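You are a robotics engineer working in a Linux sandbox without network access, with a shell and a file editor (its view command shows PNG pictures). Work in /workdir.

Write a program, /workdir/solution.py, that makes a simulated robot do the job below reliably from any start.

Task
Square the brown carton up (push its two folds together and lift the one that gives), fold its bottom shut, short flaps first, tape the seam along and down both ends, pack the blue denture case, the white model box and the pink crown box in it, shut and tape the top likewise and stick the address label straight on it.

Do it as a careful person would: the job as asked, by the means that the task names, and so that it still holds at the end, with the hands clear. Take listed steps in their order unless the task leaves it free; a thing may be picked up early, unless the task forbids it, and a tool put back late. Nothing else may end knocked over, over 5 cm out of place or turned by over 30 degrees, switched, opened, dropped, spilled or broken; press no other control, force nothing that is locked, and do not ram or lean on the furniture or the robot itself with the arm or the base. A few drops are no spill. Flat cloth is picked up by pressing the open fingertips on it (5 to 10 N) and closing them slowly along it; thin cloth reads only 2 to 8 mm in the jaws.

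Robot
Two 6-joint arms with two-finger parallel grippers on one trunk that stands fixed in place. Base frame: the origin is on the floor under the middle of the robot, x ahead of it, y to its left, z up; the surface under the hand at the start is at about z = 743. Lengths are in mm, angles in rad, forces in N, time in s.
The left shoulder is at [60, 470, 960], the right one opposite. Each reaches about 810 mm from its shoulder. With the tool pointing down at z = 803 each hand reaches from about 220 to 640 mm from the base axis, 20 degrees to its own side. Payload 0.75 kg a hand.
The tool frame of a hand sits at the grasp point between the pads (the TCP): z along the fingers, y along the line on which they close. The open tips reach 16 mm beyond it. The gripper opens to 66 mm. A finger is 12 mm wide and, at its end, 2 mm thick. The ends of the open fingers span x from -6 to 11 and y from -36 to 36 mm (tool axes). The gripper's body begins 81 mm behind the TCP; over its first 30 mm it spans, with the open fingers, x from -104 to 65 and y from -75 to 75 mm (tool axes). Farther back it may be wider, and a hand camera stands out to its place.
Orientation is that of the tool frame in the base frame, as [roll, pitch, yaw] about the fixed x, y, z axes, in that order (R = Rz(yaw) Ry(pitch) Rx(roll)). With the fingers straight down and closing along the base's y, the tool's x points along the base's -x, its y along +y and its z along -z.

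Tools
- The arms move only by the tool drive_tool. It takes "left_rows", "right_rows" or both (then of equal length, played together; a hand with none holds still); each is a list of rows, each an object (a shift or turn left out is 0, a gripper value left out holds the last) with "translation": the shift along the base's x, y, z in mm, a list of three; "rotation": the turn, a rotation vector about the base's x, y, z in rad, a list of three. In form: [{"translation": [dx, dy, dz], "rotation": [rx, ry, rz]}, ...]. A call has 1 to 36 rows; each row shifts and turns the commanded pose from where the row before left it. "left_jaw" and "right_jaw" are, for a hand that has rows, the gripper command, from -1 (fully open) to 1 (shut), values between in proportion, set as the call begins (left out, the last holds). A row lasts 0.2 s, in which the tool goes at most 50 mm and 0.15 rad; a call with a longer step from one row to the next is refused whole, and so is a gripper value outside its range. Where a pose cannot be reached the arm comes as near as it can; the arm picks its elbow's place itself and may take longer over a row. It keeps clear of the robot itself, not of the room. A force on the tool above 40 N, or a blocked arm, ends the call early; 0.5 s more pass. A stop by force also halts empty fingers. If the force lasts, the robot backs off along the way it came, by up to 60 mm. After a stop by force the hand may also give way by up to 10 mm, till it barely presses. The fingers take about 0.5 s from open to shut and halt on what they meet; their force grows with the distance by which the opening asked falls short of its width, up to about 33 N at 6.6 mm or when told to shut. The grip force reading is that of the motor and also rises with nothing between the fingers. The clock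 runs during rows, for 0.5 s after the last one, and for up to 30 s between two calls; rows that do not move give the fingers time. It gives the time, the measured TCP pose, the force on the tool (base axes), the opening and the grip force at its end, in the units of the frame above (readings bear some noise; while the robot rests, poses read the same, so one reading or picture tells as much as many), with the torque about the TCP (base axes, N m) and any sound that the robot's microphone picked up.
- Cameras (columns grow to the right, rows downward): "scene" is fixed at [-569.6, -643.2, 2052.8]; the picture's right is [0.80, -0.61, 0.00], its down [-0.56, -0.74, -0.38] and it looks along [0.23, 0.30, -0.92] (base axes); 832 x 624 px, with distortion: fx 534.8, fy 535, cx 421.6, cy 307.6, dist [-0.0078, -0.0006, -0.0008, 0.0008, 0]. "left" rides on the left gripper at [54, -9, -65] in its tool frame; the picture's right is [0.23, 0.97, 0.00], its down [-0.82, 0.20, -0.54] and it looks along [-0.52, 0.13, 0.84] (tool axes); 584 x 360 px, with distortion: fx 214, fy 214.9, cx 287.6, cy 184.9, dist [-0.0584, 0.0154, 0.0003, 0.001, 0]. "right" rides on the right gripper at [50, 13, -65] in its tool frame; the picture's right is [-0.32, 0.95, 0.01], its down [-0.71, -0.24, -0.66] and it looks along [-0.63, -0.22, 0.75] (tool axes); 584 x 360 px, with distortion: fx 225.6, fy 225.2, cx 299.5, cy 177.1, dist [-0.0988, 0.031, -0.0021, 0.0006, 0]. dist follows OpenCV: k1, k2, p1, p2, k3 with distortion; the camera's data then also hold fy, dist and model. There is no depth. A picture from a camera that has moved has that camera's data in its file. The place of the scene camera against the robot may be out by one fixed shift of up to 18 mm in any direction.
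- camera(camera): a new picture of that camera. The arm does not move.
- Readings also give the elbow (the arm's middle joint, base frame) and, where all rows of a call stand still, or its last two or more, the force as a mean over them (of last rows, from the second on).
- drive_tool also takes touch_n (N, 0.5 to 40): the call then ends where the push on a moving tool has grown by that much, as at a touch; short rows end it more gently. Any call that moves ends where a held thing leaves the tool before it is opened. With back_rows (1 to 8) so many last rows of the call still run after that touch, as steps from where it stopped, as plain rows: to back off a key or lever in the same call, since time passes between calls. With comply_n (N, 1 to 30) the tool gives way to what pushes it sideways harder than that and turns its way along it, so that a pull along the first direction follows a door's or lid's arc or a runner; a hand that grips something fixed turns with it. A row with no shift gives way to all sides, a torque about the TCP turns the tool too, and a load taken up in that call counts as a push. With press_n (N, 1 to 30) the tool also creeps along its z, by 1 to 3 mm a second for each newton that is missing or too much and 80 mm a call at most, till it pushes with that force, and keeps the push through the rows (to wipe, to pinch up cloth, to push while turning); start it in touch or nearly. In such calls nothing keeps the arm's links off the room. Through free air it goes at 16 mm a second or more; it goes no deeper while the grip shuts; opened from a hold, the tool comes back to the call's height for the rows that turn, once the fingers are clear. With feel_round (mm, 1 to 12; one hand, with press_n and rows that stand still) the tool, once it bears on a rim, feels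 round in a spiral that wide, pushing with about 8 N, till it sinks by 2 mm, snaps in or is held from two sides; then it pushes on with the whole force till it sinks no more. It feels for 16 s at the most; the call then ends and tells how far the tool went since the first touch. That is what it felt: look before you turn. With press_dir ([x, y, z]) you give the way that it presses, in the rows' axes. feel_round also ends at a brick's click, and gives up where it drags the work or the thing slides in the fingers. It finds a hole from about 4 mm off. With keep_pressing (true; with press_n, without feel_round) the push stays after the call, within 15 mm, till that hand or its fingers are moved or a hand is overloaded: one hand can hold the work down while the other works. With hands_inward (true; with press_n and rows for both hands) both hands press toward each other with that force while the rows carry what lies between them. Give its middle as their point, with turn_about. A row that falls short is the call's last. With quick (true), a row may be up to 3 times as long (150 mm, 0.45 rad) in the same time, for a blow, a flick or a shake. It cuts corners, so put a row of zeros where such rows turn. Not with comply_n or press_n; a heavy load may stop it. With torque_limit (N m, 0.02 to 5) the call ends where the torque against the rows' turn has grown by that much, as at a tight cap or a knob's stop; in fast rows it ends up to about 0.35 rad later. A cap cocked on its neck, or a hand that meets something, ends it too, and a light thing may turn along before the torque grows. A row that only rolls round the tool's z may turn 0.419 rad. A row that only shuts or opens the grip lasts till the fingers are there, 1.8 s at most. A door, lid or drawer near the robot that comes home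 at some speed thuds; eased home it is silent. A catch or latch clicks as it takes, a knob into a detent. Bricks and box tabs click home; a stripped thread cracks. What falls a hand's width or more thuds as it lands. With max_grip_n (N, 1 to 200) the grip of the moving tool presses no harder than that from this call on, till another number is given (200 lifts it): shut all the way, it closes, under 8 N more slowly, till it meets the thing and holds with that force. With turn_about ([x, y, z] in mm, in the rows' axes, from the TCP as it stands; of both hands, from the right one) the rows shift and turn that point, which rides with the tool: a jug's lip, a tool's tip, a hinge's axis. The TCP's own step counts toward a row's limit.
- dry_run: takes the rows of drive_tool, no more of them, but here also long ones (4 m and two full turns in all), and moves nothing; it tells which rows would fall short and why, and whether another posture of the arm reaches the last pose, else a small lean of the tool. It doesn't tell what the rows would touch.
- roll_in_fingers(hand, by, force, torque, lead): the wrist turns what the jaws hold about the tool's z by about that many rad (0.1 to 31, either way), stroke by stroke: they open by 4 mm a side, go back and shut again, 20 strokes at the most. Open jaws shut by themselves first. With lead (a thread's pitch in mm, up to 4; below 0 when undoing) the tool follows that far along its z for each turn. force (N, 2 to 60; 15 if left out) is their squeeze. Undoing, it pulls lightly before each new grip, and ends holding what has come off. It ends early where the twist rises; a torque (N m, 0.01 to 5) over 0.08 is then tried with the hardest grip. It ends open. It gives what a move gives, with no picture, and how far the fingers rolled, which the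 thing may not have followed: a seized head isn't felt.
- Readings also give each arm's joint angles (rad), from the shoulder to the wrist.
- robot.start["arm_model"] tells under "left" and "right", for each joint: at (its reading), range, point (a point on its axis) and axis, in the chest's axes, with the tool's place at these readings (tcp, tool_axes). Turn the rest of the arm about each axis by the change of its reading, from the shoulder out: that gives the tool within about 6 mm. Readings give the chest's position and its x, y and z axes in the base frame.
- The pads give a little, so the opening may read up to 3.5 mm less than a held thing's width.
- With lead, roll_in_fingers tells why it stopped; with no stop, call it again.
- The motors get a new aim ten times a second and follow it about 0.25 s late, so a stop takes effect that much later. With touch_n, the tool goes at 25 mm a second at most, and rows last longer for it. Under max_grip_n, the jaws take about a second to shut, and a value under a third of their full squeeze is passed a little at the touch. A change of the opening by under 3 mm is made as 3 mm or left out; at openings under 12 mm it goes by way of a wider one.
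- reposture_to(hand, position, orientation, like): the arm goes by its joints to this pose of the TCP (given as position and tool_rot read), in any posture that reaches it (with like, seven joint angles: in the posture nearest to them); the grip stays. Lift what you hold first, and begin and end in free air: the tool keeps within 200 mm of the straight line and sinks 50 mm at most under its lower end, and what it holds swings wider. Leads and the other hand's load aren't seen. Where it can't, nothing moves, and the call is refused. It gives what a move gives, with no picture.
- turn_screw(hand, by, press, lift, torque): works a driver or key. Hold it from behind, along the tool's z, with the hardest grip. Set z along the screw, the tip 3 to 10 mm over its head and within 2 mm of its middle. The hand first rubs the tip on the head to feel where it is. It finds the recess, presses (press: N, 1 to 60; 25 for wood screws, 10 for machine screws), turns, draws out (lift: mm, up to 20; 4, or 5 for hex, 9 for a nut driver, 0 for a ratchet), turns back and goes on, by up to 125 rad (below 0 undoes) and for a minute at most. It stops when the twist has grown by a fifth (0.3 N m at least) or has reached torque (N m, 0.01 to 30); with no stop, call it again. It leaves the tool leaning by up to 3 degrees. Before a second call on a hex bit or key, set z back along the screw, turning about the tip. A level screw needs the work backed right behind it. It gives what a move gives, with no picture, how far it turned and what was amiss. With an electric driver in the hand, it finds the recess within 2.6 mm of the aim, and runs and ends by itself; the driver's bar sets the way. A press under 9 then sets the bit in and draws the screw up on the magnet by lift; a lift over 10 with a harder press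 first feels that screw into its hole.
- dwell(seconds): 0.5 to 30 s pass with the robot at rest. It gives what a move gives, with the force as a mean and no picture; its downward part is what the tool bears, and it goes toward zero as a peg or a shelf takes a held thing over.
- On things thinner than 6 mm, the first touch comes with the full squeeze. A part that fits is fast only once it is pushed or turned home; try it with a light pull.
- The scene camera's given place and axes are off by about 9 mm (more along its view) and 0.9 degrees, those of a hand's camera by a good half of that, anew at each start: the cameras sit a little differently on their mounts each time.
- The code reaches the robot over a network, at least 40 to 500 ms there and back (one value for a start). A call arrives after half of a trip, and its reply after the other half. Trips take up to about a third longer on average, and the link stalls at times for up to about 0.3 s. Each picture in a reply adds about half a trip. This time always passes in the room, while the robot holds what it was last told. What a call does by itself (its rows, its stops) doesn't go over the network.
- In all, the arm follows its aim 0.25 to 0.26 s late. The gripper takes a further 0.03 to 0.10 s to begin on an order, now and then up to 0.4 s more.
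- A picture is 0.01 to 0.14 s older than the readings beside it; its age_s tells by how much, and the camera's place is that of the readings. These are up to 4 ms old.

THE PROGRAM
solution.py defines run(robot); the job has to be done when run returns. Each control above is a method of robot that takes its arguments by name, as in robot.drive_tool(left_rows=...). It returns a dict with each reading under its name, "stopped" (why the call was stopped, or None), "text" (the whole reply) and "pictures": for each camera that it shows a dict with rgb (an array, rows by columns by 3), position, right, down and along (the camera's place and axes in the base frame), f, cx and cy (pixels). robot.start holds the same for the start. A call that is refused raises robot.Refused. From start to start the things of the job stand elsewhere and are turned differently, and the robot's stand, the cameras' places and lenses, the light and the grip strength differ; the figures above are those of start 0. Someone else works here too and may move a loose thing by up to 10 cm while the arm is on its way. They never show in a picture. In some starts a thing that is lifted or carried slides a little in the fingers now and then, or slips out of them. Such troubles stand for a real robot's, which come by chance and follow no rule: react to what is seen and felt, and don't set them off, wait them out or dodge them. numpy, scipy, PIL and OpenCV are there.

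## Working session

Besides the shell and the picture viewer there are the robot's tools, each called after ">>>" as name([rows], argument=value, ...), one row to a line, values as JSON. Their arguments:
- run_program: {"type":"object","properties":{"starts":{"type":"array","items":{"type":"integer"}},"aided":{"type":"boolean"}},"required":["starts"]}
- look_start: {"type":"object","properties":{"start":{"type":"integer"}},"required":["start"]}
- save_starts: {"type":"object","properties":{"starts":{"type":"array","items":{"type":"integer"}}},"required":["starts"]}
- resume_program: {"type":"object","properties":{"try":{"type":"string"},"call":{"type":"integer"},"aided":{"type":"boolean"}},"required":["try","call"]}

Start 0 reads:
time_s: 0.0
left_position: [338.7, 98.5, 984.4]
left_tool_rot: [3.122, -0.014, 3.137]
left_wrist_force: [-0.6, -0.4, -0.9]
left_moment: [-0.04, 0.03, -0.01]
left_grip_width: 66.0
left_grip_force: 0.0
left_joint angles: [0.929, 0.396, 0.0, 1.272, 0.0, 1.496, 0.922]
left_elbow: [161.9, 333.1, 1214.0]
right_position: [434.3, -286.7, 1012.0]
right_tool_rot: [-3.131, -0.023, -3.136]
right_wrist_force: [0.4, 0.7, -0.8]
right_moment: [0.02, -0.05, 0.0]
right_grip_width: 66.0
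right_grip_force: 0.1
right_joint angles: [0.456, 0.218, 0.0, 1.447, 0.0, 1.501, 0.449]
right_elbow: [171.1, -416.1, 1240.0]
chest position: [0.2, -0.1, 960.0]
chest axes: [[1.0, 0.0, 0.0], [0.0, 1.0, 0.0], [0.0, 0.0, 1.0]]
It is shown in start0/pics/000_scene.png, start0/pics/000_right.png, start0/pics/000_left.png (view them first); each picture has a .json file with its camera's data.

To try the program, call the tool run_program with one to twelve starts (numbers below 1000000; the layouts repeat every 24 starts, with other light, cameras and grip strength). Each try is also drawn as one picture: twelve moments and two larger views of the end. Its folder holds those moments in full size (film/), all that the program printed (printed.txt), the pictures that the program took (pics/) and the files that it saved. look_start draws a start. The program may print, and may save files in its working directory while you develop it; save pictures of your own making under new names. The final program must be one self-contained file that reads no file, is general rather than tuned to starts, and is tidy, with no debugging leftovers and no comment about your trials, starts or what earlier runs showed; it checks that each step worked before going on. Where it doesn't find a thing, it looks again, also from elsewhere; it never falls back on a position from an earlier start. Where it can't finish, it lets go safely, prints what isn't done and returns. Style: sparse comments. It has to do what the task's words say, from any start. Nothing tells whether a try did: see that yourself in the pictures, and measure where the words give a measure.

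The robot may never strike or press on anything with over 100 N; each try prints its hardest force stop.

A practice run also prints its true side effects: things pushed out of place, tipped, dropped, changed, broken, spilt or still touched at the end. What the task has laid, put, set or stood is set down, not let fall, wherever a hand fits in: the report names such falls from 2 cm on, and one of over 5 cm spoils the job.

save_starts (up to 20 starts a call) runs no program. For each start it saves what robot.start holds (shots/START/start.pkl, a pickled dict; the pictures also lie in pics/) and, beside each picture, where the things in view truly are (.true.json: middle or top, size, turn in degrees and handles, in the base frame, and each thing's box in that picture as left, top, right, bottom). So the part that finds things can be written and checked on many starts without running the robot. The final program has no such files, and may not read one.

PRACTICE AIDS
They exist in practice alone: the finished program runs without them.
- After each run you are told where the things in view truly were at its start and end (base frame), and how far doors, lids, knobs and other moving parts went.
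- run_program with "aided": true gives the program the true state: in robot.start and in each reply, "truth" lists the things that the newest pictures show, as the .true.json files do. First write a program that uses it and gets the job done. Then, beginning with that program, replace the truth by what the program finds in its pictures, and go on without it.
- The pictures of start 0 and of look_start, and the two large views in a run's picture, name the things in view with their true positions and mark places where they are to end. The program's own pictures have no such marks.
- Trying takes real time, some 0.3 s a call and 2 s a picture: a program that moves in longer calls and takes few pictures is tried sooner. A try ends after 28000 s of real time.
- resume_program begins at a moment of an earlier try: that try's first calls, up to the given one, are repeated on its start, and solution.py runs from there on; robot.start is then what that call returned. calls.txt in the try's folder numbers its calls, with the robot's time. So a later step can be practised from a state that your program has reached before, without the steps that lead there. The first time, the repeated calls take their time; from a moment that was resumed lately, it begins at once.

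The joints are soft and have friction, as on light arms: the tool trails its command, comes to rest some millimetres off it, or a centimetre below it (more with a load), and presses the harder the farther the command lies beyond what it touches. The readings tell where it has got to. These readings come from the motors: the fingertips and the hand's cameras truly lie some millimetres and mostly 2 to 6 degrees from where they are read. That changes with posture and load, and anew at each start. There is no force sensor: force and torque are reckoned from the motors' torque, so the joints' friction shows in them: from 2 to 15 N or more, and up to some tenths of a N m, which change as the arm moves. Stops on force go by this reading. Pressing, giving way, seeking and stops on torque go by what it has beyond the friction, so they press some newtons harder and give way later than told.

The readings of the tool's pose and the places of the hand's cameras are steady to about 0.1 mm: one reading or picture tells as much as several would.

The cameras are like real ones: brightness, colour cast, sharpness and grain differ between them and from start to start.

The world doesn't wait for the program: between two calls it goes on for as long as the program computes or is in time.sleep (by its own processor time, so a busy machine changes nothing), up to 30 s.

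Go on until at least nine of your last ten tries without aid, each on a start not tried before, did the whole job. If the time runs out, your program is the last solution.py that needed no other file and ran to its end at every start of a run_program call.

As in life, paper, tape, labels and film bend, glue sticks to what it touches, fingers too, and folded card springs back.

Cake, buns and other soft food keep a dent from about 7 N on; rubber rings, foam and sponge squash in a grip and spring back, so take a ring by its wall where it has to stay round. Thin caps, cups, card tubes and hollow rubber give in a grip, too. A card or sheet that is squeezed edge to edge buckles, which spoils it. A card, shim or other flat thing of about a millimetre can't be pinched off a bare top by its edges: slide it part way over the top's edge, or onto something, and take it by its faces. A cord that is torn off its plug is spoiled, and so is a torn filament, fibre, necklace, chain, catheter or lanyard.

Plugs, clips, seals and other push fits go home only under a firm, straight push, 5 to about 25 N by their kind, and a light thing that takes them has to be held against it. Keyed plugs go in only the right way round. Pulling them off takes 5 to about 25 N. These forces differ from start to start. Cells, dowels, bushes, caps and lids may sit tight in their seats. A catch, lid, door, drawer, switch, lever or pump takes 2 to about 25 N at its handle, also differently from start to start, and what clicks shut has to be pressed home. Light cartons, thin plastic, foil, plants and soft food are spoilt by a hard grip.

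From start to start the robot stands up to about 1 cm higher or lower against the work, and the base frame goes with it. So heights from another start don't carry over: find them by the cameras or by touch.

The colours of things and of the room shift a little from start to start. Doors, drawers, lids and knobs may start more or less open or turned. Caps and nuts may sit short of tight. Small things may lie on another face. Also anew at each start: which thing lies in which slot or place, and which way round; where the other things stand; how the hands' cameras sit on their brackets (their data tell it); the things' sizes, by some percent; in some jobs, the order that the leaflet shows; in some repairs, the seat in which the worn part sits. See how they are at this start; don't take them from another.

```bash
cd /workdir; ls -laR . | head -50; cat start0/pics/*.json; nproc; free -g; python3 --version
```

```text
.:
total 16
drwxr-xr-x  4 agent agent 4096 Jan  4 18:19 .
drwxr-xr-x 22 root  root  4096 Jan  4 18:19 ..
drwxr-xr-x  2 agent agent 4096 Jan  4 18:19 pics
drwxr-xr-x  3 agent agent 4096 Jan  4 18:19 start0

./pics:
total 8
drwxr-xr-x 2 agent agent 4096 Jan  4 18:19 .
drwxr-xr-x 4 agent agent 4096 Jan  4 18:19 ..

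./start0:
total 12
drwxr-xr-x 3 agent agent 4096 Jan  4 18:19 .
drwxr-xr-x 4 agent agent 4096 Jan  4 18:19 ..
drwxr-xr-x 2 agent agent 4096 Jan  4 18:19 pics

./start0/pics:
total 1280
drwxr-xr-x 2 agent agent   4096 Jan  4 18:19 .
drwxr-xr-x 3 agent agent   4096 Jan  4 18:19 ..
-rw-r--r-- 1 agent agent    271 Jan  1  1970 000_left.json
-rw-r--r-- 1 agent agent 292065 Jan  1  1970 000_left.png
-rw-r--r-- 1 agent agent    274 Jan  1  1970 000_right.json
-rw-r--r-- 1 agent agent 283773 Jan  1  1970 000_right.png
-rw-r--r-- 1 agent agent    277 Jan  1  1970 000_scene.json
-rw-r--r-- 1 agent agent 706336 Jan  1  1970 000_scene.png
{"position": [284.8, 88.2, 1049.4], "right": [-0.2277, 0.9735, 0.0222], "down": [0.8289, 0.1819, 0.5291], "along": [0.511, 0.1389, -0.8483], "f": 214.0, "cx": 287.6, "cy": 184.9, "fy": 214.9, "dist": [-0.0584, 0.0154, 0.0003, 0.001, 0], "model": "radial", "age_s": 0.038}{"position": [387.0, -273.3, 1078.5], "right": [0.3185, 0.9475, -0.0274], "down": [0.7255, -0.2251, 0.6503], "along": [0.61, -0.227, -0.7591], "f": 225.6, "cx": 299.5, "cy": 177.1, "fy": 225.2, "dist": [-0.0988, 0.031, -0.0021, 0.0006, 0], "model": "radial", "age_s": 0.024}{"position": [-569.6, -643.2, 2052.8], "right": [0.7961, -0.6051, 0.0], "down": [-0.5595, -0.7361, -0.381], "along": [0.2305, 0.3033, -0.9246], "f": 534.8, "cx": 421.6, "cy": 307.6, "fy": 535.0, "dist": [-0.0078, -0.0006, -0.0008, 0.0008, 0], "model": "radial", "age_s": 0.031}2
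               total        used        free      shared  buff/cache   available
Mem:               3           0           3           0           0           3
Swap:              0           0           0
Python 3.13.15
```

View /workdir/start0/pics/000_scene.png

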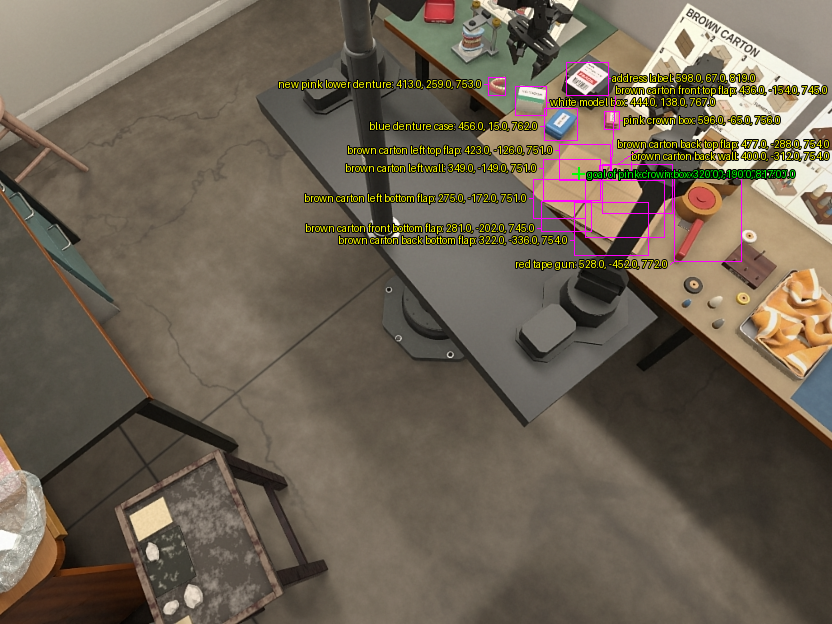

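View /workdir/start0/pics/000_right.png

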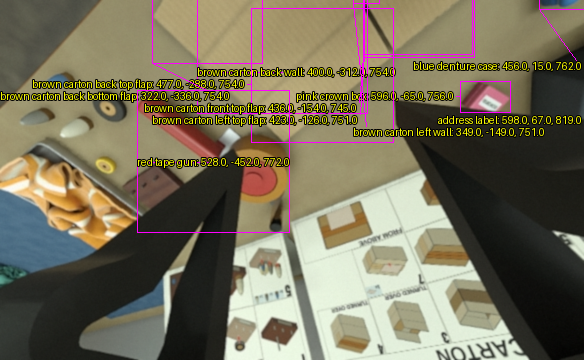

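View /workdir/start0/pics/000_left.png

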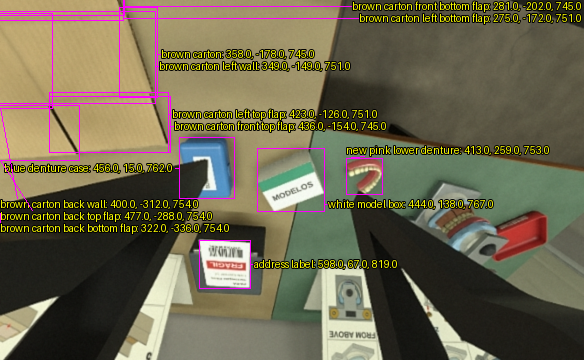

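>>> save_starts(starts=[0,1,2,3,4,5,6,7,8,9,10,11,12,13,14,15,16,17,18,19])

```text
shots/0: start.pkl, pics/000_scene.true.json, pics/000_right.true.json, pics/000_left.true.json
shots/1: start.pkl, pics/000_scene.true.json, pics/000_right.true.json, pics/000_left.true.json
shots/2: start.pkl, pics/000_scene.true.json, pics/000_right.true.json, pics/000_left.true.json
shots/3: start.pkl, pics/000_scene.true.json, pics/000_right.true.json, pics/000_left.true.json
shots/4: start.pkl, pics/000_scene.true.json, pics/000_right.true.json, pics/000_left.true.json
shots/5: start.pkl, pics/000_scene.true.json, pics/000_right.true.json, pics/000_left.true.json
shots/6: start.pkl, pics/000_scene.true.json, pics/000_right.true.json, pics/000_left.true.json
shots/7: start.pkl, pics/000_scene.true.json, pics/000_right.true.json, pics/000_left.true.json
shots/8: start.pkl, pics/000_scene.true.json, pics/000_right.true.json, pics/000_left.true.json
shots/9: start.pkl, pics/000_scene.true.json, pics/000_right.true.json, pics/000_left.true.json
shots/10: start.pkl, pics/000_scene.true.json, pics/000_right.true.json, pics/000_left.true.json
shots/11: start.pkl, pics/000_scene.true.json, pics/000_right.true.json, pics/000_left.true.json
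shots/12: start.pkl, pics/000_scene.true.json, pics/000_right.true.json, pics/000_left.true.json
shots/13: start.pkl, pics/000_scene.true.json, pics/000_right.true.json, pics/000_left.true.json
shots/14: start.pkl, pics/000_scene.true.json, pics/000_right.true.json, pics/000_left.true.json
shots/15: start.pkl, pics/000_scene.true.json, pics/000_right.true.json, pics/000_left.true.json
shots/16: start.pkl, pics/000_scene.true.json, pics/000_right.true.json, pics/000_left.true.json
shots/17: start.pkl, pics/000_scene.true.json, pics/000_right.true.json, pics/000_left.true.json
shots/18: start.pkl, pics/000_scene.true.json, pics/000_right.true.json, pics/000_left.true.json
shots/19: start.pkl, pics/000_scene.true.json, pics/000_right.true.json, pics/000_left.true.json
```

```bash
cd /workdir; ls -R shots | head -40; cat shots/0/pics/*scene.true.json; pip list 2>/dev/null
```

```text
shots:
0
1
10
11
12
13
14
15
16
17
18
19
2
3
4
5
6
7
8
9

shots/0:
pics
start.pkl

shots/0/pics:
000_left.json
000_left.png
000_left.true.json
000_right.json
000_right.png
000_right.true.json
000_scene.json
000_scene.png
000_scene.true.json

shots/1:
pics
start.pkl
{"time_s": 0.0, "things": [{"name": "brown carton", "centre": [358.0, -178.0, 745.0], "size": [200.0, 91.0, 4.0], "yaw": -73.0, "tilt": 0, "foot_top_z": [743.0, 747.0]}, {"name": "blue denture case", "centre": [456.0, 15.0, 762.0], "size": [90.0, 62.0, 37.0], "yaw": -166.0, "tilt": 0, "foot_top_z": [743.0, 780.0], "box": [544, 108, 577, 140]}, {"name": "brown carton inside", "top": [320.0, -190.0, 817.0], "size": [188.0, 128.0], "yaw": -73.0}, {"name": "white model box", "centre": [444.0, 138.0, 767.0], "size": [80.0, 56.0, 47.0], "yaw": 128.0, "tilt": 0, "foot_top_z": [743.0, 791.0], "box": [515, 86, 546, 115]}, {"name": "pink crown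 box", "centre": [596.0, -65.0, 756.0], "size": [46.0, 38.0, 26.0], "yaw": -136.0, "tilt": 0, "foot_top_z": [743.0, 769.0], "box": [604, 111, 619, 129]}, {"name": "address label", "centre": [598.0, 67.0, 819.0], "size": [76.0, 114.0, 0.0], "yaw": -82.0, "tilt": 0, "foot_top_z": [818.0, 819.0], "box": [566, 62, 608, 95]}, {"name": "brown carton back wall", "centre": [400.0, -312.0, 754.0], "moves": "turns", "axis": [-0.96, -0.3, 0.0], "pivot": [429.0, -407.0, 752.0], "now": 178.0, "shut_open": [90.0, 0.0], "box": [585, 180, 664, 237]}, {"name": "brown carton back top flap", "centre": [477.0, -288.0, 754.0], "handles": [[503.0, -280.0, 754.0]], "moves": "turns", "axis": [-0.3, 0.96, 0.0], "pivot": [443.0, -298.0, 754.0], "now": 0.0, "shut_open": [90.0, 0.0], "box": [602, 164, 672, 213]}, {"name": "brown carton back bottom flap", "centre": [322.0, -336.0, 754.0], "handles": [[305.0, -375.0, 754.0]], "moves": "turns", "axis": [0.3, -0.96, 0.0], "pivot": [356.0, -325.0, 754.0], "now": 0.0, "shut_open": [90.0, 0.0], "box": [574, 202, 648, 255]}, {"name": "new pink lower denture", "centre": [413.0, 259.0, 753.0], "size": [63.0, 52.0, 19.0], "yaw": -132.0, "tilt": 0, "foot_top_z": [743.0, 763.0], "box": [488, 77, 505, 95]}, {"name": "brown carton front top flap", "centre": [436.0, -154.0, 745.0], "handles": [[462.0, -146.0, 745.0]], "moves": "turns", "axis": [0.3, -0.96, 0.0], "pivot": [402.0, -165.0, 745.0], "now": 0.0, "shut_open": [90.0, 0.0], "box": [599, 165, 611, 180]}, {"name": "brown carton left top flap", "centre": [423.0, -126.0, 751.0], "handles": [[449.0, -118.0, 751.0]], "moves": "turns", "axis": [-0.3, 0.95, -0.03], "pivot": [389.0, -137.0, 751.0], "now": 0.0, "shut_open": [90.0, 0.0], "box": [559, 144, 610, 180]}, {"name": "brown carton left wall", "centre": [349.0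, -149.0, 751.0], "moves": "turns", "axis": [-0.96, -0.3, 0.0], "pivot": [370.0, -216.0, 752.0], "now": 2.0, "shut_open": [90.0, 0.0], "box": [543, 159, 600, 200]}, {"name": "red tape gun", "centre": [528.0, -452.0, 772.0], "size": [307.0, 125.0, 58.0], "yaw": 18.0, "tilt": 0, "foot_top_z": [743.0, 801.0], "handles": [[445.0, -498.0, 772.0]], "box": [674, 178, 741, 261]}, {"name": "brown carton front bottom flap", "centre": [281.0, -202.0, 745.0], "handles": [[245.0, -179.0, 745.0]], "moves": "turns", "axis": [-0.3, 0.96, 0.0], "pivot": [315.0, -192.0, 745.0], "now": 0.0, "shut_open": [90.0, 0.0], "box": [541, 201, 591, 231]}, {"name": "brown carton left bottom flap", "centre": [275.0, -172.0, 751.0], "handles": [[256.0, -202.0, 752.0]], "moves": "turns", "axis": [0.3, -0.95, 0.03], "pivot": [309.0, -162.0, 751.0], "now": 0.0, "shut_open": [90.0, 0.0], "box": [533, 179, 585, 218]}]}
```

```bash
cd /workdir; python3 -c "
import pickle,json
s=pickle.load(open('shots/0/start.pkl','rb'))
for k,v in s.items():
    if k=='pictures':
        for c,p in v.items(): print(c,{a:(b if a!='rgb' else b.shape) for a,b in p.items()})
    else: print(k,':',v)
"
python3 - <<'E'
import json,glob
names={}
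for i in range(20):
    T={}
    for c in ['scene','left','right']:
        for t in json.load(open(f'/workdir/shots/{i}/pics/000_{c}.true.json'))['things']: T[t['name']]=t
    print('---',i)
    for n in ['brown carton','brown carton inside','blue denture case','white model box','pink crown box','address label','red tape gun']:
        t=T.get(n)
        if t: print('  ',n,t.get('centre',t.get('top')),t['size'],t['yaw'],t.get('handles',''),t.get('foot_top_z'))
    print('  other:',[(n,T[n].get('centre')) for n in T if 'carton' not in n and n not in ['blue denture case','white model box','pink crown box','address label','red tape gun']])
E
```

```text
stopped : None
text : time_s: 0.0
left_position: [338.7, 98.5, 984.4]
left_tool_rot: [3.122, -0.014, 3.137]
left_wrist_force: [-0.6, -0.4, -0.9]
left_moment: [-0.04, 0.03, -0.01]
left_grip_width: 66.0
left_grip_force: 0.0
left_joint angles: [0.929, 0.396, 0.0, 1.272, 0.0, 1.496, 0.922]
left_elbow: [161.9, 333.1, 1214.0]
right_position: [434.3, -286.7, 1012.0]
right_tool_rot: [-3.131, -0.023, -3.136]
right_wrist_force: [0.4, 0.7, -0.8]
right_moment: [0.02, -0.05, 0.0]
right_grip_width: 66.0
right_grip_force: 0.1
right_joint angles: [0.456, 0.218, 0.0, 1.447, 0.0, 1.501, 0.449]
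right_elbow: [171.1, -416.1, 1240.0]
chest position: [0.2, -0.1, 960.0]
chest axes: [[1.0, 0.0, 0.0], [0.0, 1.0, 0.0], [0.0, 0.0, 1.0]]
time_s : 0.0
left_position : [338.7, 98.5, 984.4]
left_tool_rot : [3.122, -0.014, 3.137]
left_wrist_force : [-0.6, -0.4, -0.9]
left_moment : [-0.04, 0.03, -0.01]
left_grip_width : 66.0
left_grip_force : 0.0
left_joint angles : [0.929, 0.396, 0.0, 1.272, 0.0, 1.496, 0.922]
left_elbow : [161.9, 333.1, 1214.0]
right_position : [434.3, -286.7, 1012.0]
right_tool_rot : [-3.131, -0.023, -3.136]
right_wrist_force : [0.4, 0.7, -0.8]
right_moment : [0.02, -0.05, 0.0]
right_grip_width : 66.0
right_grip_force : 0.1
right_joint angles : [0.456, 0.218, 0.0, 1.447, 0.0, 1.501, 0.449]
right_elbow : [171.1, -416.1, 1240.0]
chest position : [0.2, -0.1, 960.0]
chest axes : [[1.0, 0.0, 0.0], [0.0, 1.0, 0.0], [0.0, 0.0, 1.0]]
scene {'position': array([-569.6, -643.2, 2052.8]), 'right': array([ 0.7961, -0.6051,  0.    ]), 'down': array([-0.5595, -0.7361, -0.381 ]), 'along': array([ 0.2305,  0.3033, -0.9246]), 'f': 534.8, 'cx': 421.6, 'cy': 307.6, 'fy': 535.0, 'dist': array([-0.0078, -0.0006, -0.0008,  0.0008,  0.    ]), 'model': 'radial', 'age_s': 0.031, 'rgb': (624, 832, 3)}
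right {'position': array([ 387. , -273.3, 1078.5]), 'right': array([ 0.3185,  0.9475, -0.0274]), 'down': array([ 0.7255, -0.2251,  0.6503]), 'along': array([ 0.61  , -0.227 , -0.7591]), 'f': 225.6, 'cx': 299.5, 'cy': 177.1, 'fy': 225.2, 'dist': array([-0.0988,  0.031 , -0.0021,  0.0006,  0.    ]), 'model': 'radial', 'age_s': 0.024, 'rgb': (360, 584, 3)}
left {'position': array([ 284.8,   88.2, 1049.4]), 'right': array([-0.2277,  0.9735,  0.0222]), 'down': array([0.8289, 0.1819, 0.5291]), 'along': array([ 0.511 ,  0.1389, -0.8483]), 'f': 214.0, 'cx': 287.6, 'cy': 184.9, 'fy': 214.9, 'dist': array([-0.0584,  0.0154,  0.0003,  0.001 ,  0.    ]), 'model': 'radial', 'age_s': 0.038, 'rgb': (360, 584, 3)}
arm_model : {'left': {'at': [0.92764, 0.39671, 0.00017, 1.27287, -0.00017, 1.49627, 0.92241], 'range': [[-3.05433, 3.05433], [-1.81514, 1.22173], [0.0, 0.0], [0.03491, 3.10669], [-3.05433, 3.05433], [-1.8326, 2.19911], [-3.05433, 3.05433]], 'point': [[60.0, 470.0, -48.1], [60.0, 470.0, 0.0], [60.0, 470.0, 0.0], [162.4, 333.3, 253.7], [281.8, 174.0, 234.0], [341.5, 94.4, 224.1], [340.0, 96.5, 119.4]], 'axis': [[0.0, 0.0, -1.0], [0.8002, 0.5997, 0.0], [0.0, 0.0, 0.0], [0.8002, 0.5997, 0.0], [-0.5968, 0.7963, 0.0986], [0.8002, 0.5997, 0.0002], [0.0144, -0.0195, 0.9997]], 'slides': [False, False, False, False, False, False, False], 'tcp': [338.7, 98.3, 24.4], 'tool_axes': [[-0.9999, 0.0044, 0.0136], [0.0047, 0.9998, 0.0194], [-0.0136, 0.0195, -0.9997]]}, 'right': {'at': [0.45518, 0.21834, 0.00017, 1.44723, 0.00035, 1.50168, 0.44907], 'range': [[-3.05433, 3.05433], [-1.81514, 1.22173], [0.0, 0.0], [0.03491, 3.10669], [-3.05433, 3.05433], [-1.8326, 2.19911], [-3.05433, 3.05433]], 'point': [[60.0, -470.0, -48.0], [60.0, -470.0, 0.0], [60.0, -470.0, 0.0], [170.6, -415.9, 280.0], [349.4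, -328.4, 261.1], [438.8, -284.6, 251.6], [436.4, -285.7, 146.9]], 'axis': [[0.0, 0.0, 1.0], [-0.4396, 0.8982, 0.0], [0.0, 0.0, 0.0], [-0.4396, 0.8982, 0.0], [0.8942, 0.4376, -0.0945], [-0.4395, 0.8982, 0.0003], [-0.0232, -0.011, -0.9997]], 'slides': [False, False, False, False, False, False, False], 'tcp': [434.3, -286.8, 51.9], 'tool_axes': [[-0.9997, -0.0052, 0.0224], [-0.0054, 0.9999, -0.0108], [-0.0224, -0.0109, -0.9997]]}}
--- 0
   brown carton [358.0, -178.0, 745.0] [200.0, 91.0, 4.0] -73.0  [743.0, 747.0]
   brown carton inside [320.0, -190.0, 817.0] [188.0, 128.0] -73.0  None
   blue denture case [456.0, 15.0, 762.0] [90.0, 62.0, 37.0] -166.0  [743.0, 780.0]
   white model box [444.0, 138.0, 767.0] [80.0, 56.0, 47.0] 128.0  [743.0, 791.0]
   pink crown box [596.0, -65.0, 756.0] [46.0, 38.0, 26.0] -136.0  [743.0, 769.0]
   address label [598.0, 67.0, 819.0] [76.0, 114.0, 0.0] -82.0  [818.0, 819.0]
   red tape gun [528.0, -452.0, 772.0] [307.0, 125.0, 58.0] 18.0 [[445.0, -498.0, 772.0]] [743.0, 801.0]
  other: [('new pink lower denture', [413.0, 259.0, 753.0])]
--- 1
   brown carton [405.0, -149.0, 746.0] [200.0, 91.0, 4.0] -49.0  [744.0, 748.0]
   brown carton inside [375.0, -175.0, 818.0] [188.0, 128.0] -49.0  None
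   blue denture case [324.0, 67.0, 764.0] [85.0, 59.0, 40.0] -82.0  [744.0, 785.0]
   white model box [480.0, 21.0, 767.0] [75.0, 52.0, 45.0] 13.0  [744.0, 789.0]
   pink crown box [402.0, 121.0, 756.0] [44.0, 36.0, 24.0] 167.0  [744.0, 768.0]
   address label [619.0, 74.0, 819.0] [76.0, 114.0, 0.0] -82.0  [819.0, 820.0]
  other: [('new pink lower denture', [442.0, 279.0, 755.0]), ('brass thumb nut', [463.0, 362.0, 867.0])]
--- 2
   brown carton inside [355.0, 6.0, 806.0] [188.0, 128.0] -68.0  None
   blue denture case [333.0, 179.0, 753.0] [80.0, 56.0, 41.0] -154.0  [732.0, 773.0]
   white model box [402.0, 317.0, 754.0] [75.0, 52.0, 44.0] 158.0  [732.0, 776.0]
   pink crown box [442.0, 241.0, 744.0] [43.0, 35.0, 24.0] 8.0  [732.0, 756.0]
   address label [517.0, 247.0, 807.0] [76.0, 114.0, 0.0] -84.0  [807.0, 808.0]
  other: [('brass thumb nut', [479.0, 625.0, 849.0]), ('articulator top plate', [431.0, 588.0, 844.0]), ('new pink lower denture', [398.0, 425.0, 742.0]), ('blue upper cast', [411.0, 596.0, 826.0]), ('pink upper denture', [406.0, 597.0, 800.0]), ('cracked brown lower denture', [406.0, 597.0, 782.0]), ('articulator frame', [422.0, 592.0, 793.0]), ('label feeder', [543.0, 250.0, 770.0])]
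--- 3
   brown carton [384.0, -32.0, 743.0] [200.0, 91.0, 4.0] -72.0  [741.0, 745.0]
   brown carton inside [347.0, -44.0, 815.0] [188.0, 128.0] -72.0  None
   blue denture case [373.0, 136.0, 761.0] [84.0, 58.0, 39.0] 132.0  [741.0, 780.0]
   white model box [559.0, 181.0, 765.0] [80.0, 56.0, 47.0] -59.0  [741.0, 788.0]
   pink crown box [458.0, 172.0, 754.0] [46.0, 38.0, 26.0] 147.0  [741.0, 767.0]
   address label [696.0, 163.0, 816.0] [76.0, 114.0, 0.0] -87.0  [816.0, 817.0]
  other: []
--- 4
   brown carton inside [452.0, -52.0, 815.0] [188.0, 128.0] -86.0  None
   blue denture case [521.0, 254.0, 760.0] [82.0, 57.0, 37.0] -46.0  [742.0, 778.0]
   white model box [466.0, 149.0, 764.0] [75.0, 52.0, 45.0] 103.0  [742.0, 786.0]
   pink crown box [558.0, 80.0, 754.0] [44.0, 36.0, 24.0] -131.0  [742.0, 766.0]
   address label [661.0, 187.0, 817.0] [76.0, 114.0, 0.0] -86.0  [816.0, 817.0]
  other: [('new pink lower denture', [516.0, 360.0, 752.0])]
--- 5
   brown carton [443.0, -34.0, 748.0] [200.0, 91.0, 4.0] -87.0  [746.0, 749.0]
   brown carton inside [403.0, -36.0, 819.0] [188.0, 128.0] -87.0  None
   blue denture case [515.0, 136.0, 766.0] [84.0, 58.0, 41.0] -106.0  [746.0, 787.0]
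   white model box [394.0, 172.0, 771.0] [83.0, 58.0, 49.0] -88.0  [746.0, 795.0]
   pink crown box [593.0, 104.0, 759.0] [48.0, 39.0, 27.0] -155.0  [746.0, 773.0]
   address label [688.0, 146.0, 821.0] [76.0, 114.0, 0.0] -74.0  [820.0, 822.0]
  other: [('new pink lower denture', [555.0, 370.0, 756.0]), ('brass thumb nut', [630.0, 479.0, 860.0]), ('label feeder', [713.0, 153.0, 783.0])]
--- 6
   brown carton [317.0, -238.0, 742.0] [200.0, 91.0, 4.0] -106.0  [740.0, 744.0]
   brown carton inside [279.0, -227.0, 814.0] [188.0, 128.0] -106.0  None
   blue denture case [317.0, -43.0, 761.0] [81.0, 56.0, 41.0] 133.0  [740.0, 781.0]
   white model box [461.0, -47.0, 762.0] [74.0, 51.0, 44.0] -129.0  [740.0, 784.0]
   pink crown box [449.0, 49.0, 752.0] [43.0, 35.0, 24.0] -76.0  [740.0, 764.0]
   address label [586.0, -42.0, 816.0] [76.0, 114.0, 0.0] -101.0  [815.0, 816.0]
   red tape gun [430.0, -560.0, 769.0] [307.0, 125.0, 58.0] -1.0 [[336.0, -577.0, 769.0]] [740.0, 798.0]
  other: []
--- 7
   brown carton [402.0, -115.0, 735.0] [200.0, 91.0, 4.0] -105.0  [733.0, 736.0]
   brown carton inside [364.0, -105.0, 806.0] [188.0, 128.0] -105.0  None
   blue denture case [335.0, 83.0, 753.0] [86.0, 59.0, 40.0] 64.0  [733.0, 773.0]
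   white model box [427.0, 72.0, 755.0] [73.0, 51.0, 43.0] -81.0  [733.0, 776.0]
   pink crown box [499.0, 15.0, 745.0] [42.0, 35.0, 24.0] 44.0  [733.0, 756.0]
   address label [605.0, 56.0, 808.0] [76.0, 114.0, 0.0] -91.0  [807.0, 809.0]
   red tape gun [354.0, -439.0, 762.0] [307.0, 125.0, 58.0] -27.0 [[263.0, -413.0, 762.0]] [733.0, 791.0]
  other: [('blue felt cone', [219.0, -461.0, 749.0])]
--- 8
   brown carton [405.0, -24.0, 736.0] [200.0, 91.0, 4.0] -99.0  [734.0, 738.0]
   brown carton inside [366.0, -18.0, 808.0] [188.0, 128.0] -99.0  None
   blue denture case [485.0, 178.0, 755.0] [82.0, 57.0, 41.0] 63.0  [734.0, 776.0]
   white model box [387.0, 190.0, 758.0] [79.0, 55.0, 47.0] 83.0  [734.0, 781.0]
   pink crown box [571.0, -89.0, 747.0] [46.0, 38.0, 25.0] -140.0  [734.0, 760.0]
   address label [641.0, 130.0, 810.0] [76.0, 114.0, 0.0] -93.0  [809.0, 810.0]
  other: [('new pink lower denture', [558.0, 366.0, 744.0])]
--- 9
   brown carton [402.0, -114.0, 751.0] [200.0, 91.0, 4.0] -24.0  [750.0, 753.0]
   brown carton inside [386.0, -150.0, 823.0] [188.0, 128.0] -24.0  None
   blue denture case [553.0, 39.0, 770.0] [84.0, 58.0, 40.0] -166.0  [750.0, 790.0]
   white model box [387.0, 162.0, 773.0] [80.0, 55.0, 47.0] 4.0  [750.0, 797.0]
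   pink crown box [563.0, 177.0, 762.0] [46.0, 38.0, 26.0] 41.0  [750.0, 775.0]
   address label [669.0, 135.0, 825.0] [76.0, 114.0, 0.0] -97.0  [824.0, 826.0]
  other: [('new pink lower denture', [565.0, 329.0, 759.0]), ('brass thumb nut', [599.0, 418.0, 863.0])]
--- 10
   brown carton [435.0, 3.0, 732.0] [200.0, 91.0, 4.0] -58.0  [730.0, 734.0]
   brown carton inside [401.0, -18.0, 804.0] [188.0, 128.0] -58.0  None
   blue denture case [470.0, 315.0, 748.0] [90.0, 62.0, 36.0] 81.0  [730.0, 767.0]
   white model box [346.0, 183.0, 752.0] [73.0, 50.0, 43.0] 146.0  [730.0, 773.0]
   pink crown box [483.0, 221.0, 742.0] [42.0, 34.0, 23.0] 80.0  [730.0, 753.0]
   address label [595.0, 197.0, 805.0] [76.0, 114.0, 0.0] -59.0  [805.0, 806.0]
  other: [('brass thumb nut', [436.0, 669.0, 852.0]), ('new pink lower denture', [409.0, 446.0, 740.0]), ('articulator top plate', [429.0, 607.0, 848.0]), ('blue upper cast', [409.0, 597.0, 828.0]), ('pink upper denture', [404.0, 594.0, 801.0]), ('cracked brown lower denture', [404.0, 594.0, 782.0]), ('label feeder', [618.0, 211.0, 768.0])]
--- 11
   brown carton [361.0, -178.0, 747.0] [200.0, 91.0, 4.0] -36.0  [745.0, 749.0]
   brown carton inside [338.0, -210.0, 819.0] [188.0, 128.0] -36.0  None
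   blue denture case [324.0, 50.0, 764.0] [88.0, 61.0, 38.0] -115.0  [745.0, 783.0]
   white model box [457.0, -37.0, 766.0] [72.0, 50.0, 43.0] -96.0  [745.0, 788.0]
   pink crown box [394.0, 22.0, 757.0] [42.0, 34.0, 23.0] -102.0  [745.0, 768.0]
   address label [596.0, -44.0, 820.0] [76.0, 114.0, 0.0] -100.0  [820.0, 821.0]
  other: [('new pink lower denture', [456.0, 187.0, 755.0])]
--- 12
   brown carton [368.0, -175.0, 743.0] [200.0, 91.0, 4.0] -96.0  [741.0, 745.0]
   brown carton inside [329.0, -171.0, 815.0] [188.0, 128.0] -96.0  None
   blue denture case [336.0, 65.0, 761.0] [83.0, 57.0, 39.0] 77.0  [741.0, 780.0]
   white model box [419.0, 30.0, 764.0] [76.0, 53.0, 45.0] -26.0  [741.0, 786.0]
   pink crown box [536.0, -181.0, 754.0] [44.0, 36.0, 24.0] -62.0  [741.0, 766.0]
   address label [528.0, -30.0, 817.0] [76.0, 114.0, 0.0] -87.0  [816.0, 817.0]
   red tape gun [436.0, -565.0, 770.0] [307.0, 125.0, 58.0] -19.0 [[342.0, -551.0, 770.0]] [741.0, 799.0]
  other: [('label feeder', [554.0, -28.0, 779.0])]
--- 13
   brown carton [396.0, -99.0, 744.0] [200.0, 91.0, 4.0] -95.0  [742.0, 746.0]
   brown carton inside [356.0, -96.0, 816.0] [188.0, 128.0] -95.0  None
   blue denture case [324.0, 156.0, 762.0] [90.0, 62.0, 40.0] -49.0  [742.0, 782.0]
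   white model box [588.0, -5.0, 764.0] [74.0, 51.0, 44.0] 161.0  [742.0, 786.0]
   pink crown box [394.0, 100.0, 754.0] [43.0, 35.0, 24.0] 79.0  [742.0, 766.0]
   address label [599.0, 110.0, 818.0] [76.0, 114.0, 0.0] -95.0  [817.0, 818.0]
  other: [('new pink lower denture', [464.0, 309.0, 753.0]), ('label feeder', [625.0, 108.0, 780.0])]
--- 14
   brown carton [375.0, -83.0, 739.0] [200.0, 91.0, 4.0] -71.0  [737.0, 741.0]
   brown carton inside [337.0, -97.0, 811.0] [188.0, 128.0] -71.0  None
   blue denture case [284.0, 166.0, 756.0] [87.0, 60.0, 38.0] -71.0  [737.0, 776.0]
   white model box [403.0, 158.0, 760.0] [76.0, 52.0, 45.0] 54.0  [737.0, 782.0]
   pink crown box [381.0, 52.0, 750.0] [44.0, 36.0, 24.0] -152.0  [737.0, 762.0]
   address label [513.0, 159.0, 813.0] [76.0, 114.0, 0.0] -86.0  [812.0, 813.0]
  other: [('label feeder', [538.0, 161.0, 775.0])]
--- 15
   brown carton [373.0, 12.0, 732.0] [200.0, 91.0, 4.0] -69.0  [730.0, 734.0]
   brown carton inside [336.0, -3.0, 804.0] [188.0, 128.0] -69.0  None
   blue denture case [344.0, 216.0, 749.0] [83.0, 57.0, 38.0] -64.0  [730.0, 768.0]
   white model box [245.0, 269.0, 753.0] [77.0, 53.0, 45.0] 13.0  [730.0, 776.0]
   pink crown box [466.0, 278.0, 743.0] [44.0, 36.0, 25.0] -89.0  [730.0, 755.0]
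   address label [588.0, 301.0, 805.0] [76.0, 114.0, 0.0] -80.0  [805.0, 806.0]
  other: [('brass thumb nut', [414.0, 673.0, 843.0]), ('new pink lower denture', [378.0, 449.0, 740.0]), ('articulator top plate', [388.0, 621.0, 839.0]), ('blue upper cast', [367.0, 619.0, 821.0]), ('pink upper denture', [362.0, 618.0, 796.0]), ('cracked brown lower denture', [362.0, 618.0, 778.0])]
--- 16
   brown carton [393.0, -145.0, 749.0] [200.0, 91.0, 4.0] -85.0  [748.0, 751.0]
   brown carton inside [354.0, -149.0, 821.0] [188.0, 128.0] -85.0  None
   blue denture case [353.0, 67.0, 766.0] [89.0, 62.0, 38.0] -87.0  [748.0, 785.0]
   white model box [448.0, 70.0, 770.0] [75.0, 52.0, 44.0] -159.0  [748.0, 792.0]
   pink crown box [371.0, -17.0, 760.0] [43.0, 36.0, 24.0] 180.0  [748.0, 772.0]
   address label [628.0, 91.0, 823.0] [76.0, 114.0, 0.0] -108.0  [822.0, 824.0]
  other: [('new pink lower denture', [457.0, 289.0, 757.0]), ('brass thumb nut', [505.0, 396.0, 864.0])]
--- 17
   brown carton [456.0, -133.0, 736.0] [200.0, 91.0, 4.0] -96.0  [734.0, 738.0]
   brown carton inside [417.0, -129.0, 807.0] [188.0, 128.0] -96.0  None
   blue denture case [456.0, 142.0, 754.0] [88.0, 61.0, 40.0] 13.0  [734.0, 774.0]
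   white model box [323.0, 106.0, 757.0] [79.0, 55.0, 47.0] 2.0  [734.0, 780.0]
   pink crown box [459.0, 41.0, 746.0] [46.0, 38.0, 25.0] -126.0  [734.0, 759.0]
   address label [571.0, 59.0, 809.0] [76.0, 114.0, 0.0] -74.0  [808.0, 810.0]
   red tape gun [481.0, -434.0, 763.0] [307.0, 125.0, 58.0] -36.0 [[395.0, -392.0, 763.0]] [734.0, 792.0]
  other: [('black brush wheel', [388.0, -531.0, 740.0])]
--- 18
   brown carton inside [294.0, -60.0, 817.0] [188.0, 128.0] -90.0  None
   blue denture case [317.0, 208.0, 763.0] [89.0, 61.0, 39.0] 6.0  [743.0, 782.0]
   white model box [407.0, 152.0, 767.0] [80.0, 55.0, 47.0] -106.0  [743.0, 790.0]
   pink crown box [550.0, 4.0, 756.0] [46.0, 38.0, 26.0] -110.0  [743.0, 769.0]
   address label [624.0, 180.0, 818.0] [76.0, 114.0, 0.0] -94.0  [818.0, 819.0]
  other: [('brass thumb nut', [533.0, 484.0, 866.0]), ('new pink lower denture', [457.0, 400.0, 753.0]), ('articulator top plate', [500.0, 538.0, 861.0]), ('blue upper cast', [477.0, 539.0, 842.0]), ('label feeder', [650.0, 178.0, 781.0])]
--- 19
   brown carton [418.0, -67.0, 744.0] [200.0, 91.0, 4.0] -51.0  [742.0, 746.0]
   brown carton inside [387.0, -92.0, 816.0] [188.0, 128.0] -51.0  None
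   blue denture case [302.0, 126.0, 762.0] [78.0, 54.0, 39.0] 101.0  [742.0, 781.0]
   white model box [392.0, 160.0, 766.0] [79.0, 55.0, 47.0] -10.0  [742.0, 789.0]
   pink crown box [489.0, 236.0, 755.0] [46.0, 37.0, 25.0] 5.0  [742.0, 768.0]
   address label [649.0, 194.0, 818.0] [76.0, 114.0, 0.0] -55.0  [817.0, 818.0]
  other: [('new pink lower denture', [396.0, 347.0, 752.0])]
```

>>> save_starts(starts=[20,21,22,23,24,25,26,27,28,29,30,31,32,33,34,35,36,37,38,39])

```text
shots/20: start.pkl, pics/000_scene.true.json, pics/000_right.true.json, pics/000_left.true.json
shots/21: start.pkl, pics/000_scene.true.json, pics/000_right.true.json, pics/000_left.true.json
shots/22: start.pkl, pics/000_scene.true.json, pics/000_right.true.json, pics/000_left.true.json
shots/23: start.pkl, pics/000_scene.true.json, pics/000_right.true.json, pics/000_left.true.json
shots/24: start.pkl, pics/000_scene.true.json, pics/000_right.true.json, pics/000_left.true.json
shots/25: start.pkl, pics/000_scene.true.json, pics/000_right.true.json, pics/000_left.true.json
shots/26: start.pkl, pics/000_scene.true.json, pics/000_right.true.json, pics/000_left.true.json
shots/27: start.pkl, pics/000_scene.true.json, pics/000_right.true.json, pics/000_left.true.json
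shots/28: start.pkl, pics/000_scene.true.json, pics/000_right.true.json, pics/000_left.true.json
shots/29: start.pkl, pics/000_scene.true.json, pics/000_right.true.json, pics/000_left.true.json
shots/30: start.pkl, pics/000_scene.true.json, pics/000_right.true.json, pics/000_left.true.json
shots/31: start.pkl, pics/000_scene.true.json, pics/000_right.true.json, pics/000_left.true.json
shots/32: start.pkl, pics/000_scene.true.json, pics/000_right.true.json, pics/000_left.true.json
shots/33: start.pkl, pics/000_scene.true.json, pics/000_right.true.json, pics/000_left.true.json
shots/34: start.pkl, pics/000_scene.true.json, pics/000_right.true.json, pics/000_left.true.json
shots/35: start.pkl, pics/000_scene.true.json, pics/000_right.true.json, pics/000_left.true.json
shots/36: start.pkl, pics/000_scene.true.json, pics/000_right.true.json, pics/000_left.true.json
shots/37: start.pkl, pics/000_scene.true.json, pics/000_right.true.json, pics/000_left.true.json
shots/38: start.pkl, pics/000_scene.true.json, pics/000_right.true.json, pics/000_left.true.json
shots/39: start.pkl, pics/000_scene.true.json, pics/000_right.true.json, pics/000_left.true.json
```

```bash
cd /workdir; mkdir -p v; python3 -c "
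from PIL import Image
im=Image.open('shots/0/pics/000_scene.png').crop((432,0,832,400)).resize((1400,1400),Image.LANCZOS);im.save('v/a.png')"
```

```text
(no output)
```

View /workdir/v/a.png

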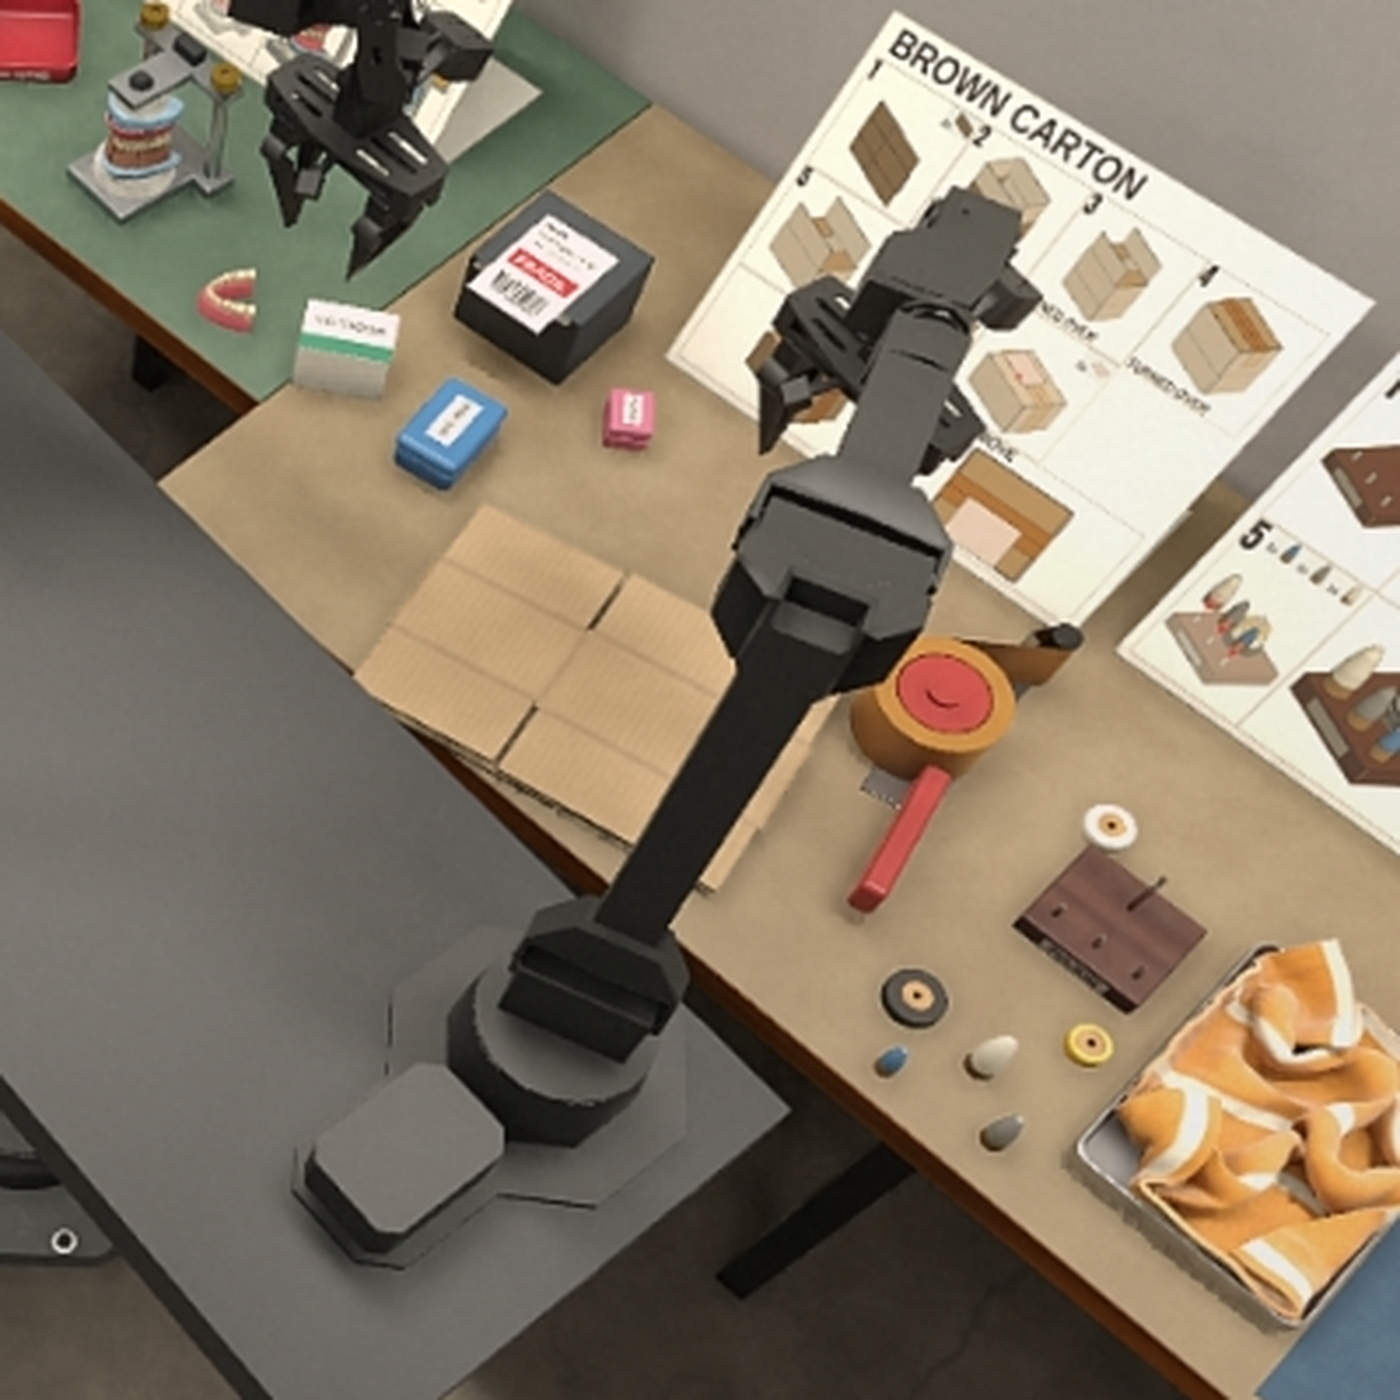

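```bash
cd /workdir; python3 - <<'E'
from PIL import Image, ImageDraw
import json
for k in range(2):
    M=Image.new('RGB',(4*480,3*400))
    for i in range(12):
        s=k*12+i
        im=Image.open(f'shots/{s}/pics/000_scene.png').crop((352,0,832,400))
        ImageDraw.Draw(im).text((5,385),str(s),fill='yellow')
        M.paste(im,((i%4)*480,(i//4)*400))
    M.save(f'v/m{k}.png')
for s in range(0,40,3):
    print(s,open(f'shots/{s}/pics/000_scene.json').read())
E
```

```text
0 {"position": [-569.6, -643.2, 2052.8], "right": [0.7961, -0.6051, 0.0], "down": [-0.5595, -0.7361, -0.381], "along": [0.2305, 0.3033, -0.9246], "f": 534.8, "cx": 421.6, "cy": 307.6, "fy": 535.0, "dist": [-0.0078, -0.0006, -0.0008, 0.0008, 0], "model": "radial", "age_s": 0.031}
3 {"position": [86.4, -1052.4, 1641.9], "right": [0.9957, 0.0929, 0.0], "down": [0.0629, -0.6736, -0.7364], "along": [-0.0684, 0.7332, -0.6765], "f": 516.3, "cx": 427.5, "cy": 309.5, "fy": 516.6, "dist": [-0.0025, -0.0035, -0.0003, 0.0007, 0], "model": "radial", "age_s": 0.078}
6 {"position": [-200.9, 1091.2, 1548.2], "right": [-0.9967, 0.081, 0.0], "down": [0.0415, 0.5105, -0.8589], "along": [-0.0695, -0.8561, -0.5122], "f": 467.2, "cx": 439.9, "cy": 308.0, "fy": 466.9, "dist": [0.0279, 0.006, 0.0007, -0.0007, 0], "model": "radial", "age_s": 0.017}
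9 {"position": [41.3, -863.0, 1812.3], "right": [1.0, -0.0067, 0.0], "down": [-0.0054, -0.8039, -0.5948], "along": [0.004, 0.5948, -0.8039], "f": 468.1, "cx": 422.4, "cy": 298.9, "fy": 467.0, "dist": [0.0454, -0.0144, -0.0002, -0.0, 0], "model": "radial", "age_s": 0.083}
12 {"position": [124.6, 1035.1, 1617.1], "right": [-0.9676, 0.2524, 0.0], "down": [0.147, 0.5635, -0.8129], "along": [-0.2052, -0.7866, -0.5824], "f": 453.3, "cx": 412.3, "cy": 322.9, "fy": 453.9, "dist": [0.0192, -0.0043, 0.0004, 0.0009, 0], "model": "radial", "age_s": 0.092}
15 {"position": [83.1, -1547.1, 1644.2], "right": [0.9884, 0.1517, 0.0], "down": [0.0808, -0.5263, -0.8464], "along": [-0.1284, 0.8366, -0.5325], "f": 604.0, "cx": 430.7, "cy": 298.8, "fy": 603.3, "dist": [-0.0098, -0.008, 0.0019, -0.001, 0], "model": "radial", "age_s": 0.109}
18 {"position": [-161.9, 427.3, 2099.5], "right": [-0.9998, 0.0221, 0.0], "down": [0.0209, 0.9438, -0.3298], "along": [-0.0073, -0.3297, -0.9441], "f": 463.8, "cx": 419.8, "cy": 301.0, "fy": 464.3, "dist": [0.0252, -0.0056, 0.001, -0.0005, 0], "model": "radial", "age_s": 0.061}
21 {"position": [32.0, 1148.0, 1614.6], "right": [-0.9916, 0.1294, 0.0], "down": [0.0776, 0.5949, -0.8001], "along": [-0.1036, -0.7933, -0.5999], "f": 490.4, "cx": 415.7, "cy": 329.5, "fy": 491.1, "dist": [-0.0203, 0.0029, 0.0009, 0.0002, 0], "model": "radial", "age_s": 0.093}
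24 {"position": [137.9, -1376.7, 1874.6], "right": [0.9847, 0.1745, 0.0], "down": [0.1223, -0.6898, -0.7136], "along": [-0.1246, 0.7027, -0.7005], "f": 552.5, "cx": 409.2, "cy": 320.9, "fy": 555.6, "dist": [0.0229, -0.0007, 0.0007, 0.0003, 0], "model": "radial", "age_s": 0.087}
27 {"position": [-805.0, -948.5, 2118.0], "right": [0.8651, -0.5015, 0.0], "down": [-0.3831, -0.6609, -0.6453], "along": [0.3236, 0.5583, -0.7639], "f": 629.2, "cx": 391.0, "cy": 330.7, "fy": 629.9, "dist": [0.0391, -0.0186, -0.0022, -0.0018, 0], "model": "radial", "age_s": 0.037}
30 {"position": [-317.0, -1392.4, 1972.4], "right": [0.989, -0.148, 0.0], "down": [-0.1003, -0.6701, -0.7355], "along": [0.1089, 0.7274, -0.6776], "f": 578.2, "cx": 410.8, "cy": 303.9, "fy": 580.1, "dist": [0.0419, -0.0054, -0.001, -0.0004, 0], "model": "radial", "age_s": 0.017}
33 {"position": [23.4, 1518.2, 1740.7], "right": [-0.9967, 0.0816, 0.0], "down": [0.041, 0.5007, -0.8647], "along": [-0.0706, -0.8618, -0.5023], "f": 680.5, "cx": 427.1, "cy": 307.6, "fy": 680.4, "dist": [0.0185, -0.0363, 0.0005, -0.0018, 0], "model": "radial", "age_s": 0.068}
36 {"position": [-684.2, 1748.3, 1907.1], "right": [-0.979, -0.2039, 0.0], "down": [-0.1068, 0.5129, -0.8518], "along": [0.1737, -0.8339, -0.5239], "f": 815.4, "cx": 401.2, "cy": 314.6, "fy": 813.9, "dist": [0.0051, -0.011, -0.0007, 0.0004, 0], "model": "radial", "age_s": 0.041}
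39 {"position": [-754.4, 636.6, 1875.7], "right": [-0.8499, -0.5269, 0.0], "down": [-0.4142, 0.6681, -0.6181], "along": [0.3257, -0.5253, -0.7861], "f": 520.7, "cx": 410.4, "cy": 307.8, "fy": 520.0, "dist": [0.0124, -0.0325, -0.0001, 0.0014, 0], "model": "radial", "age_s": 0.103}
```

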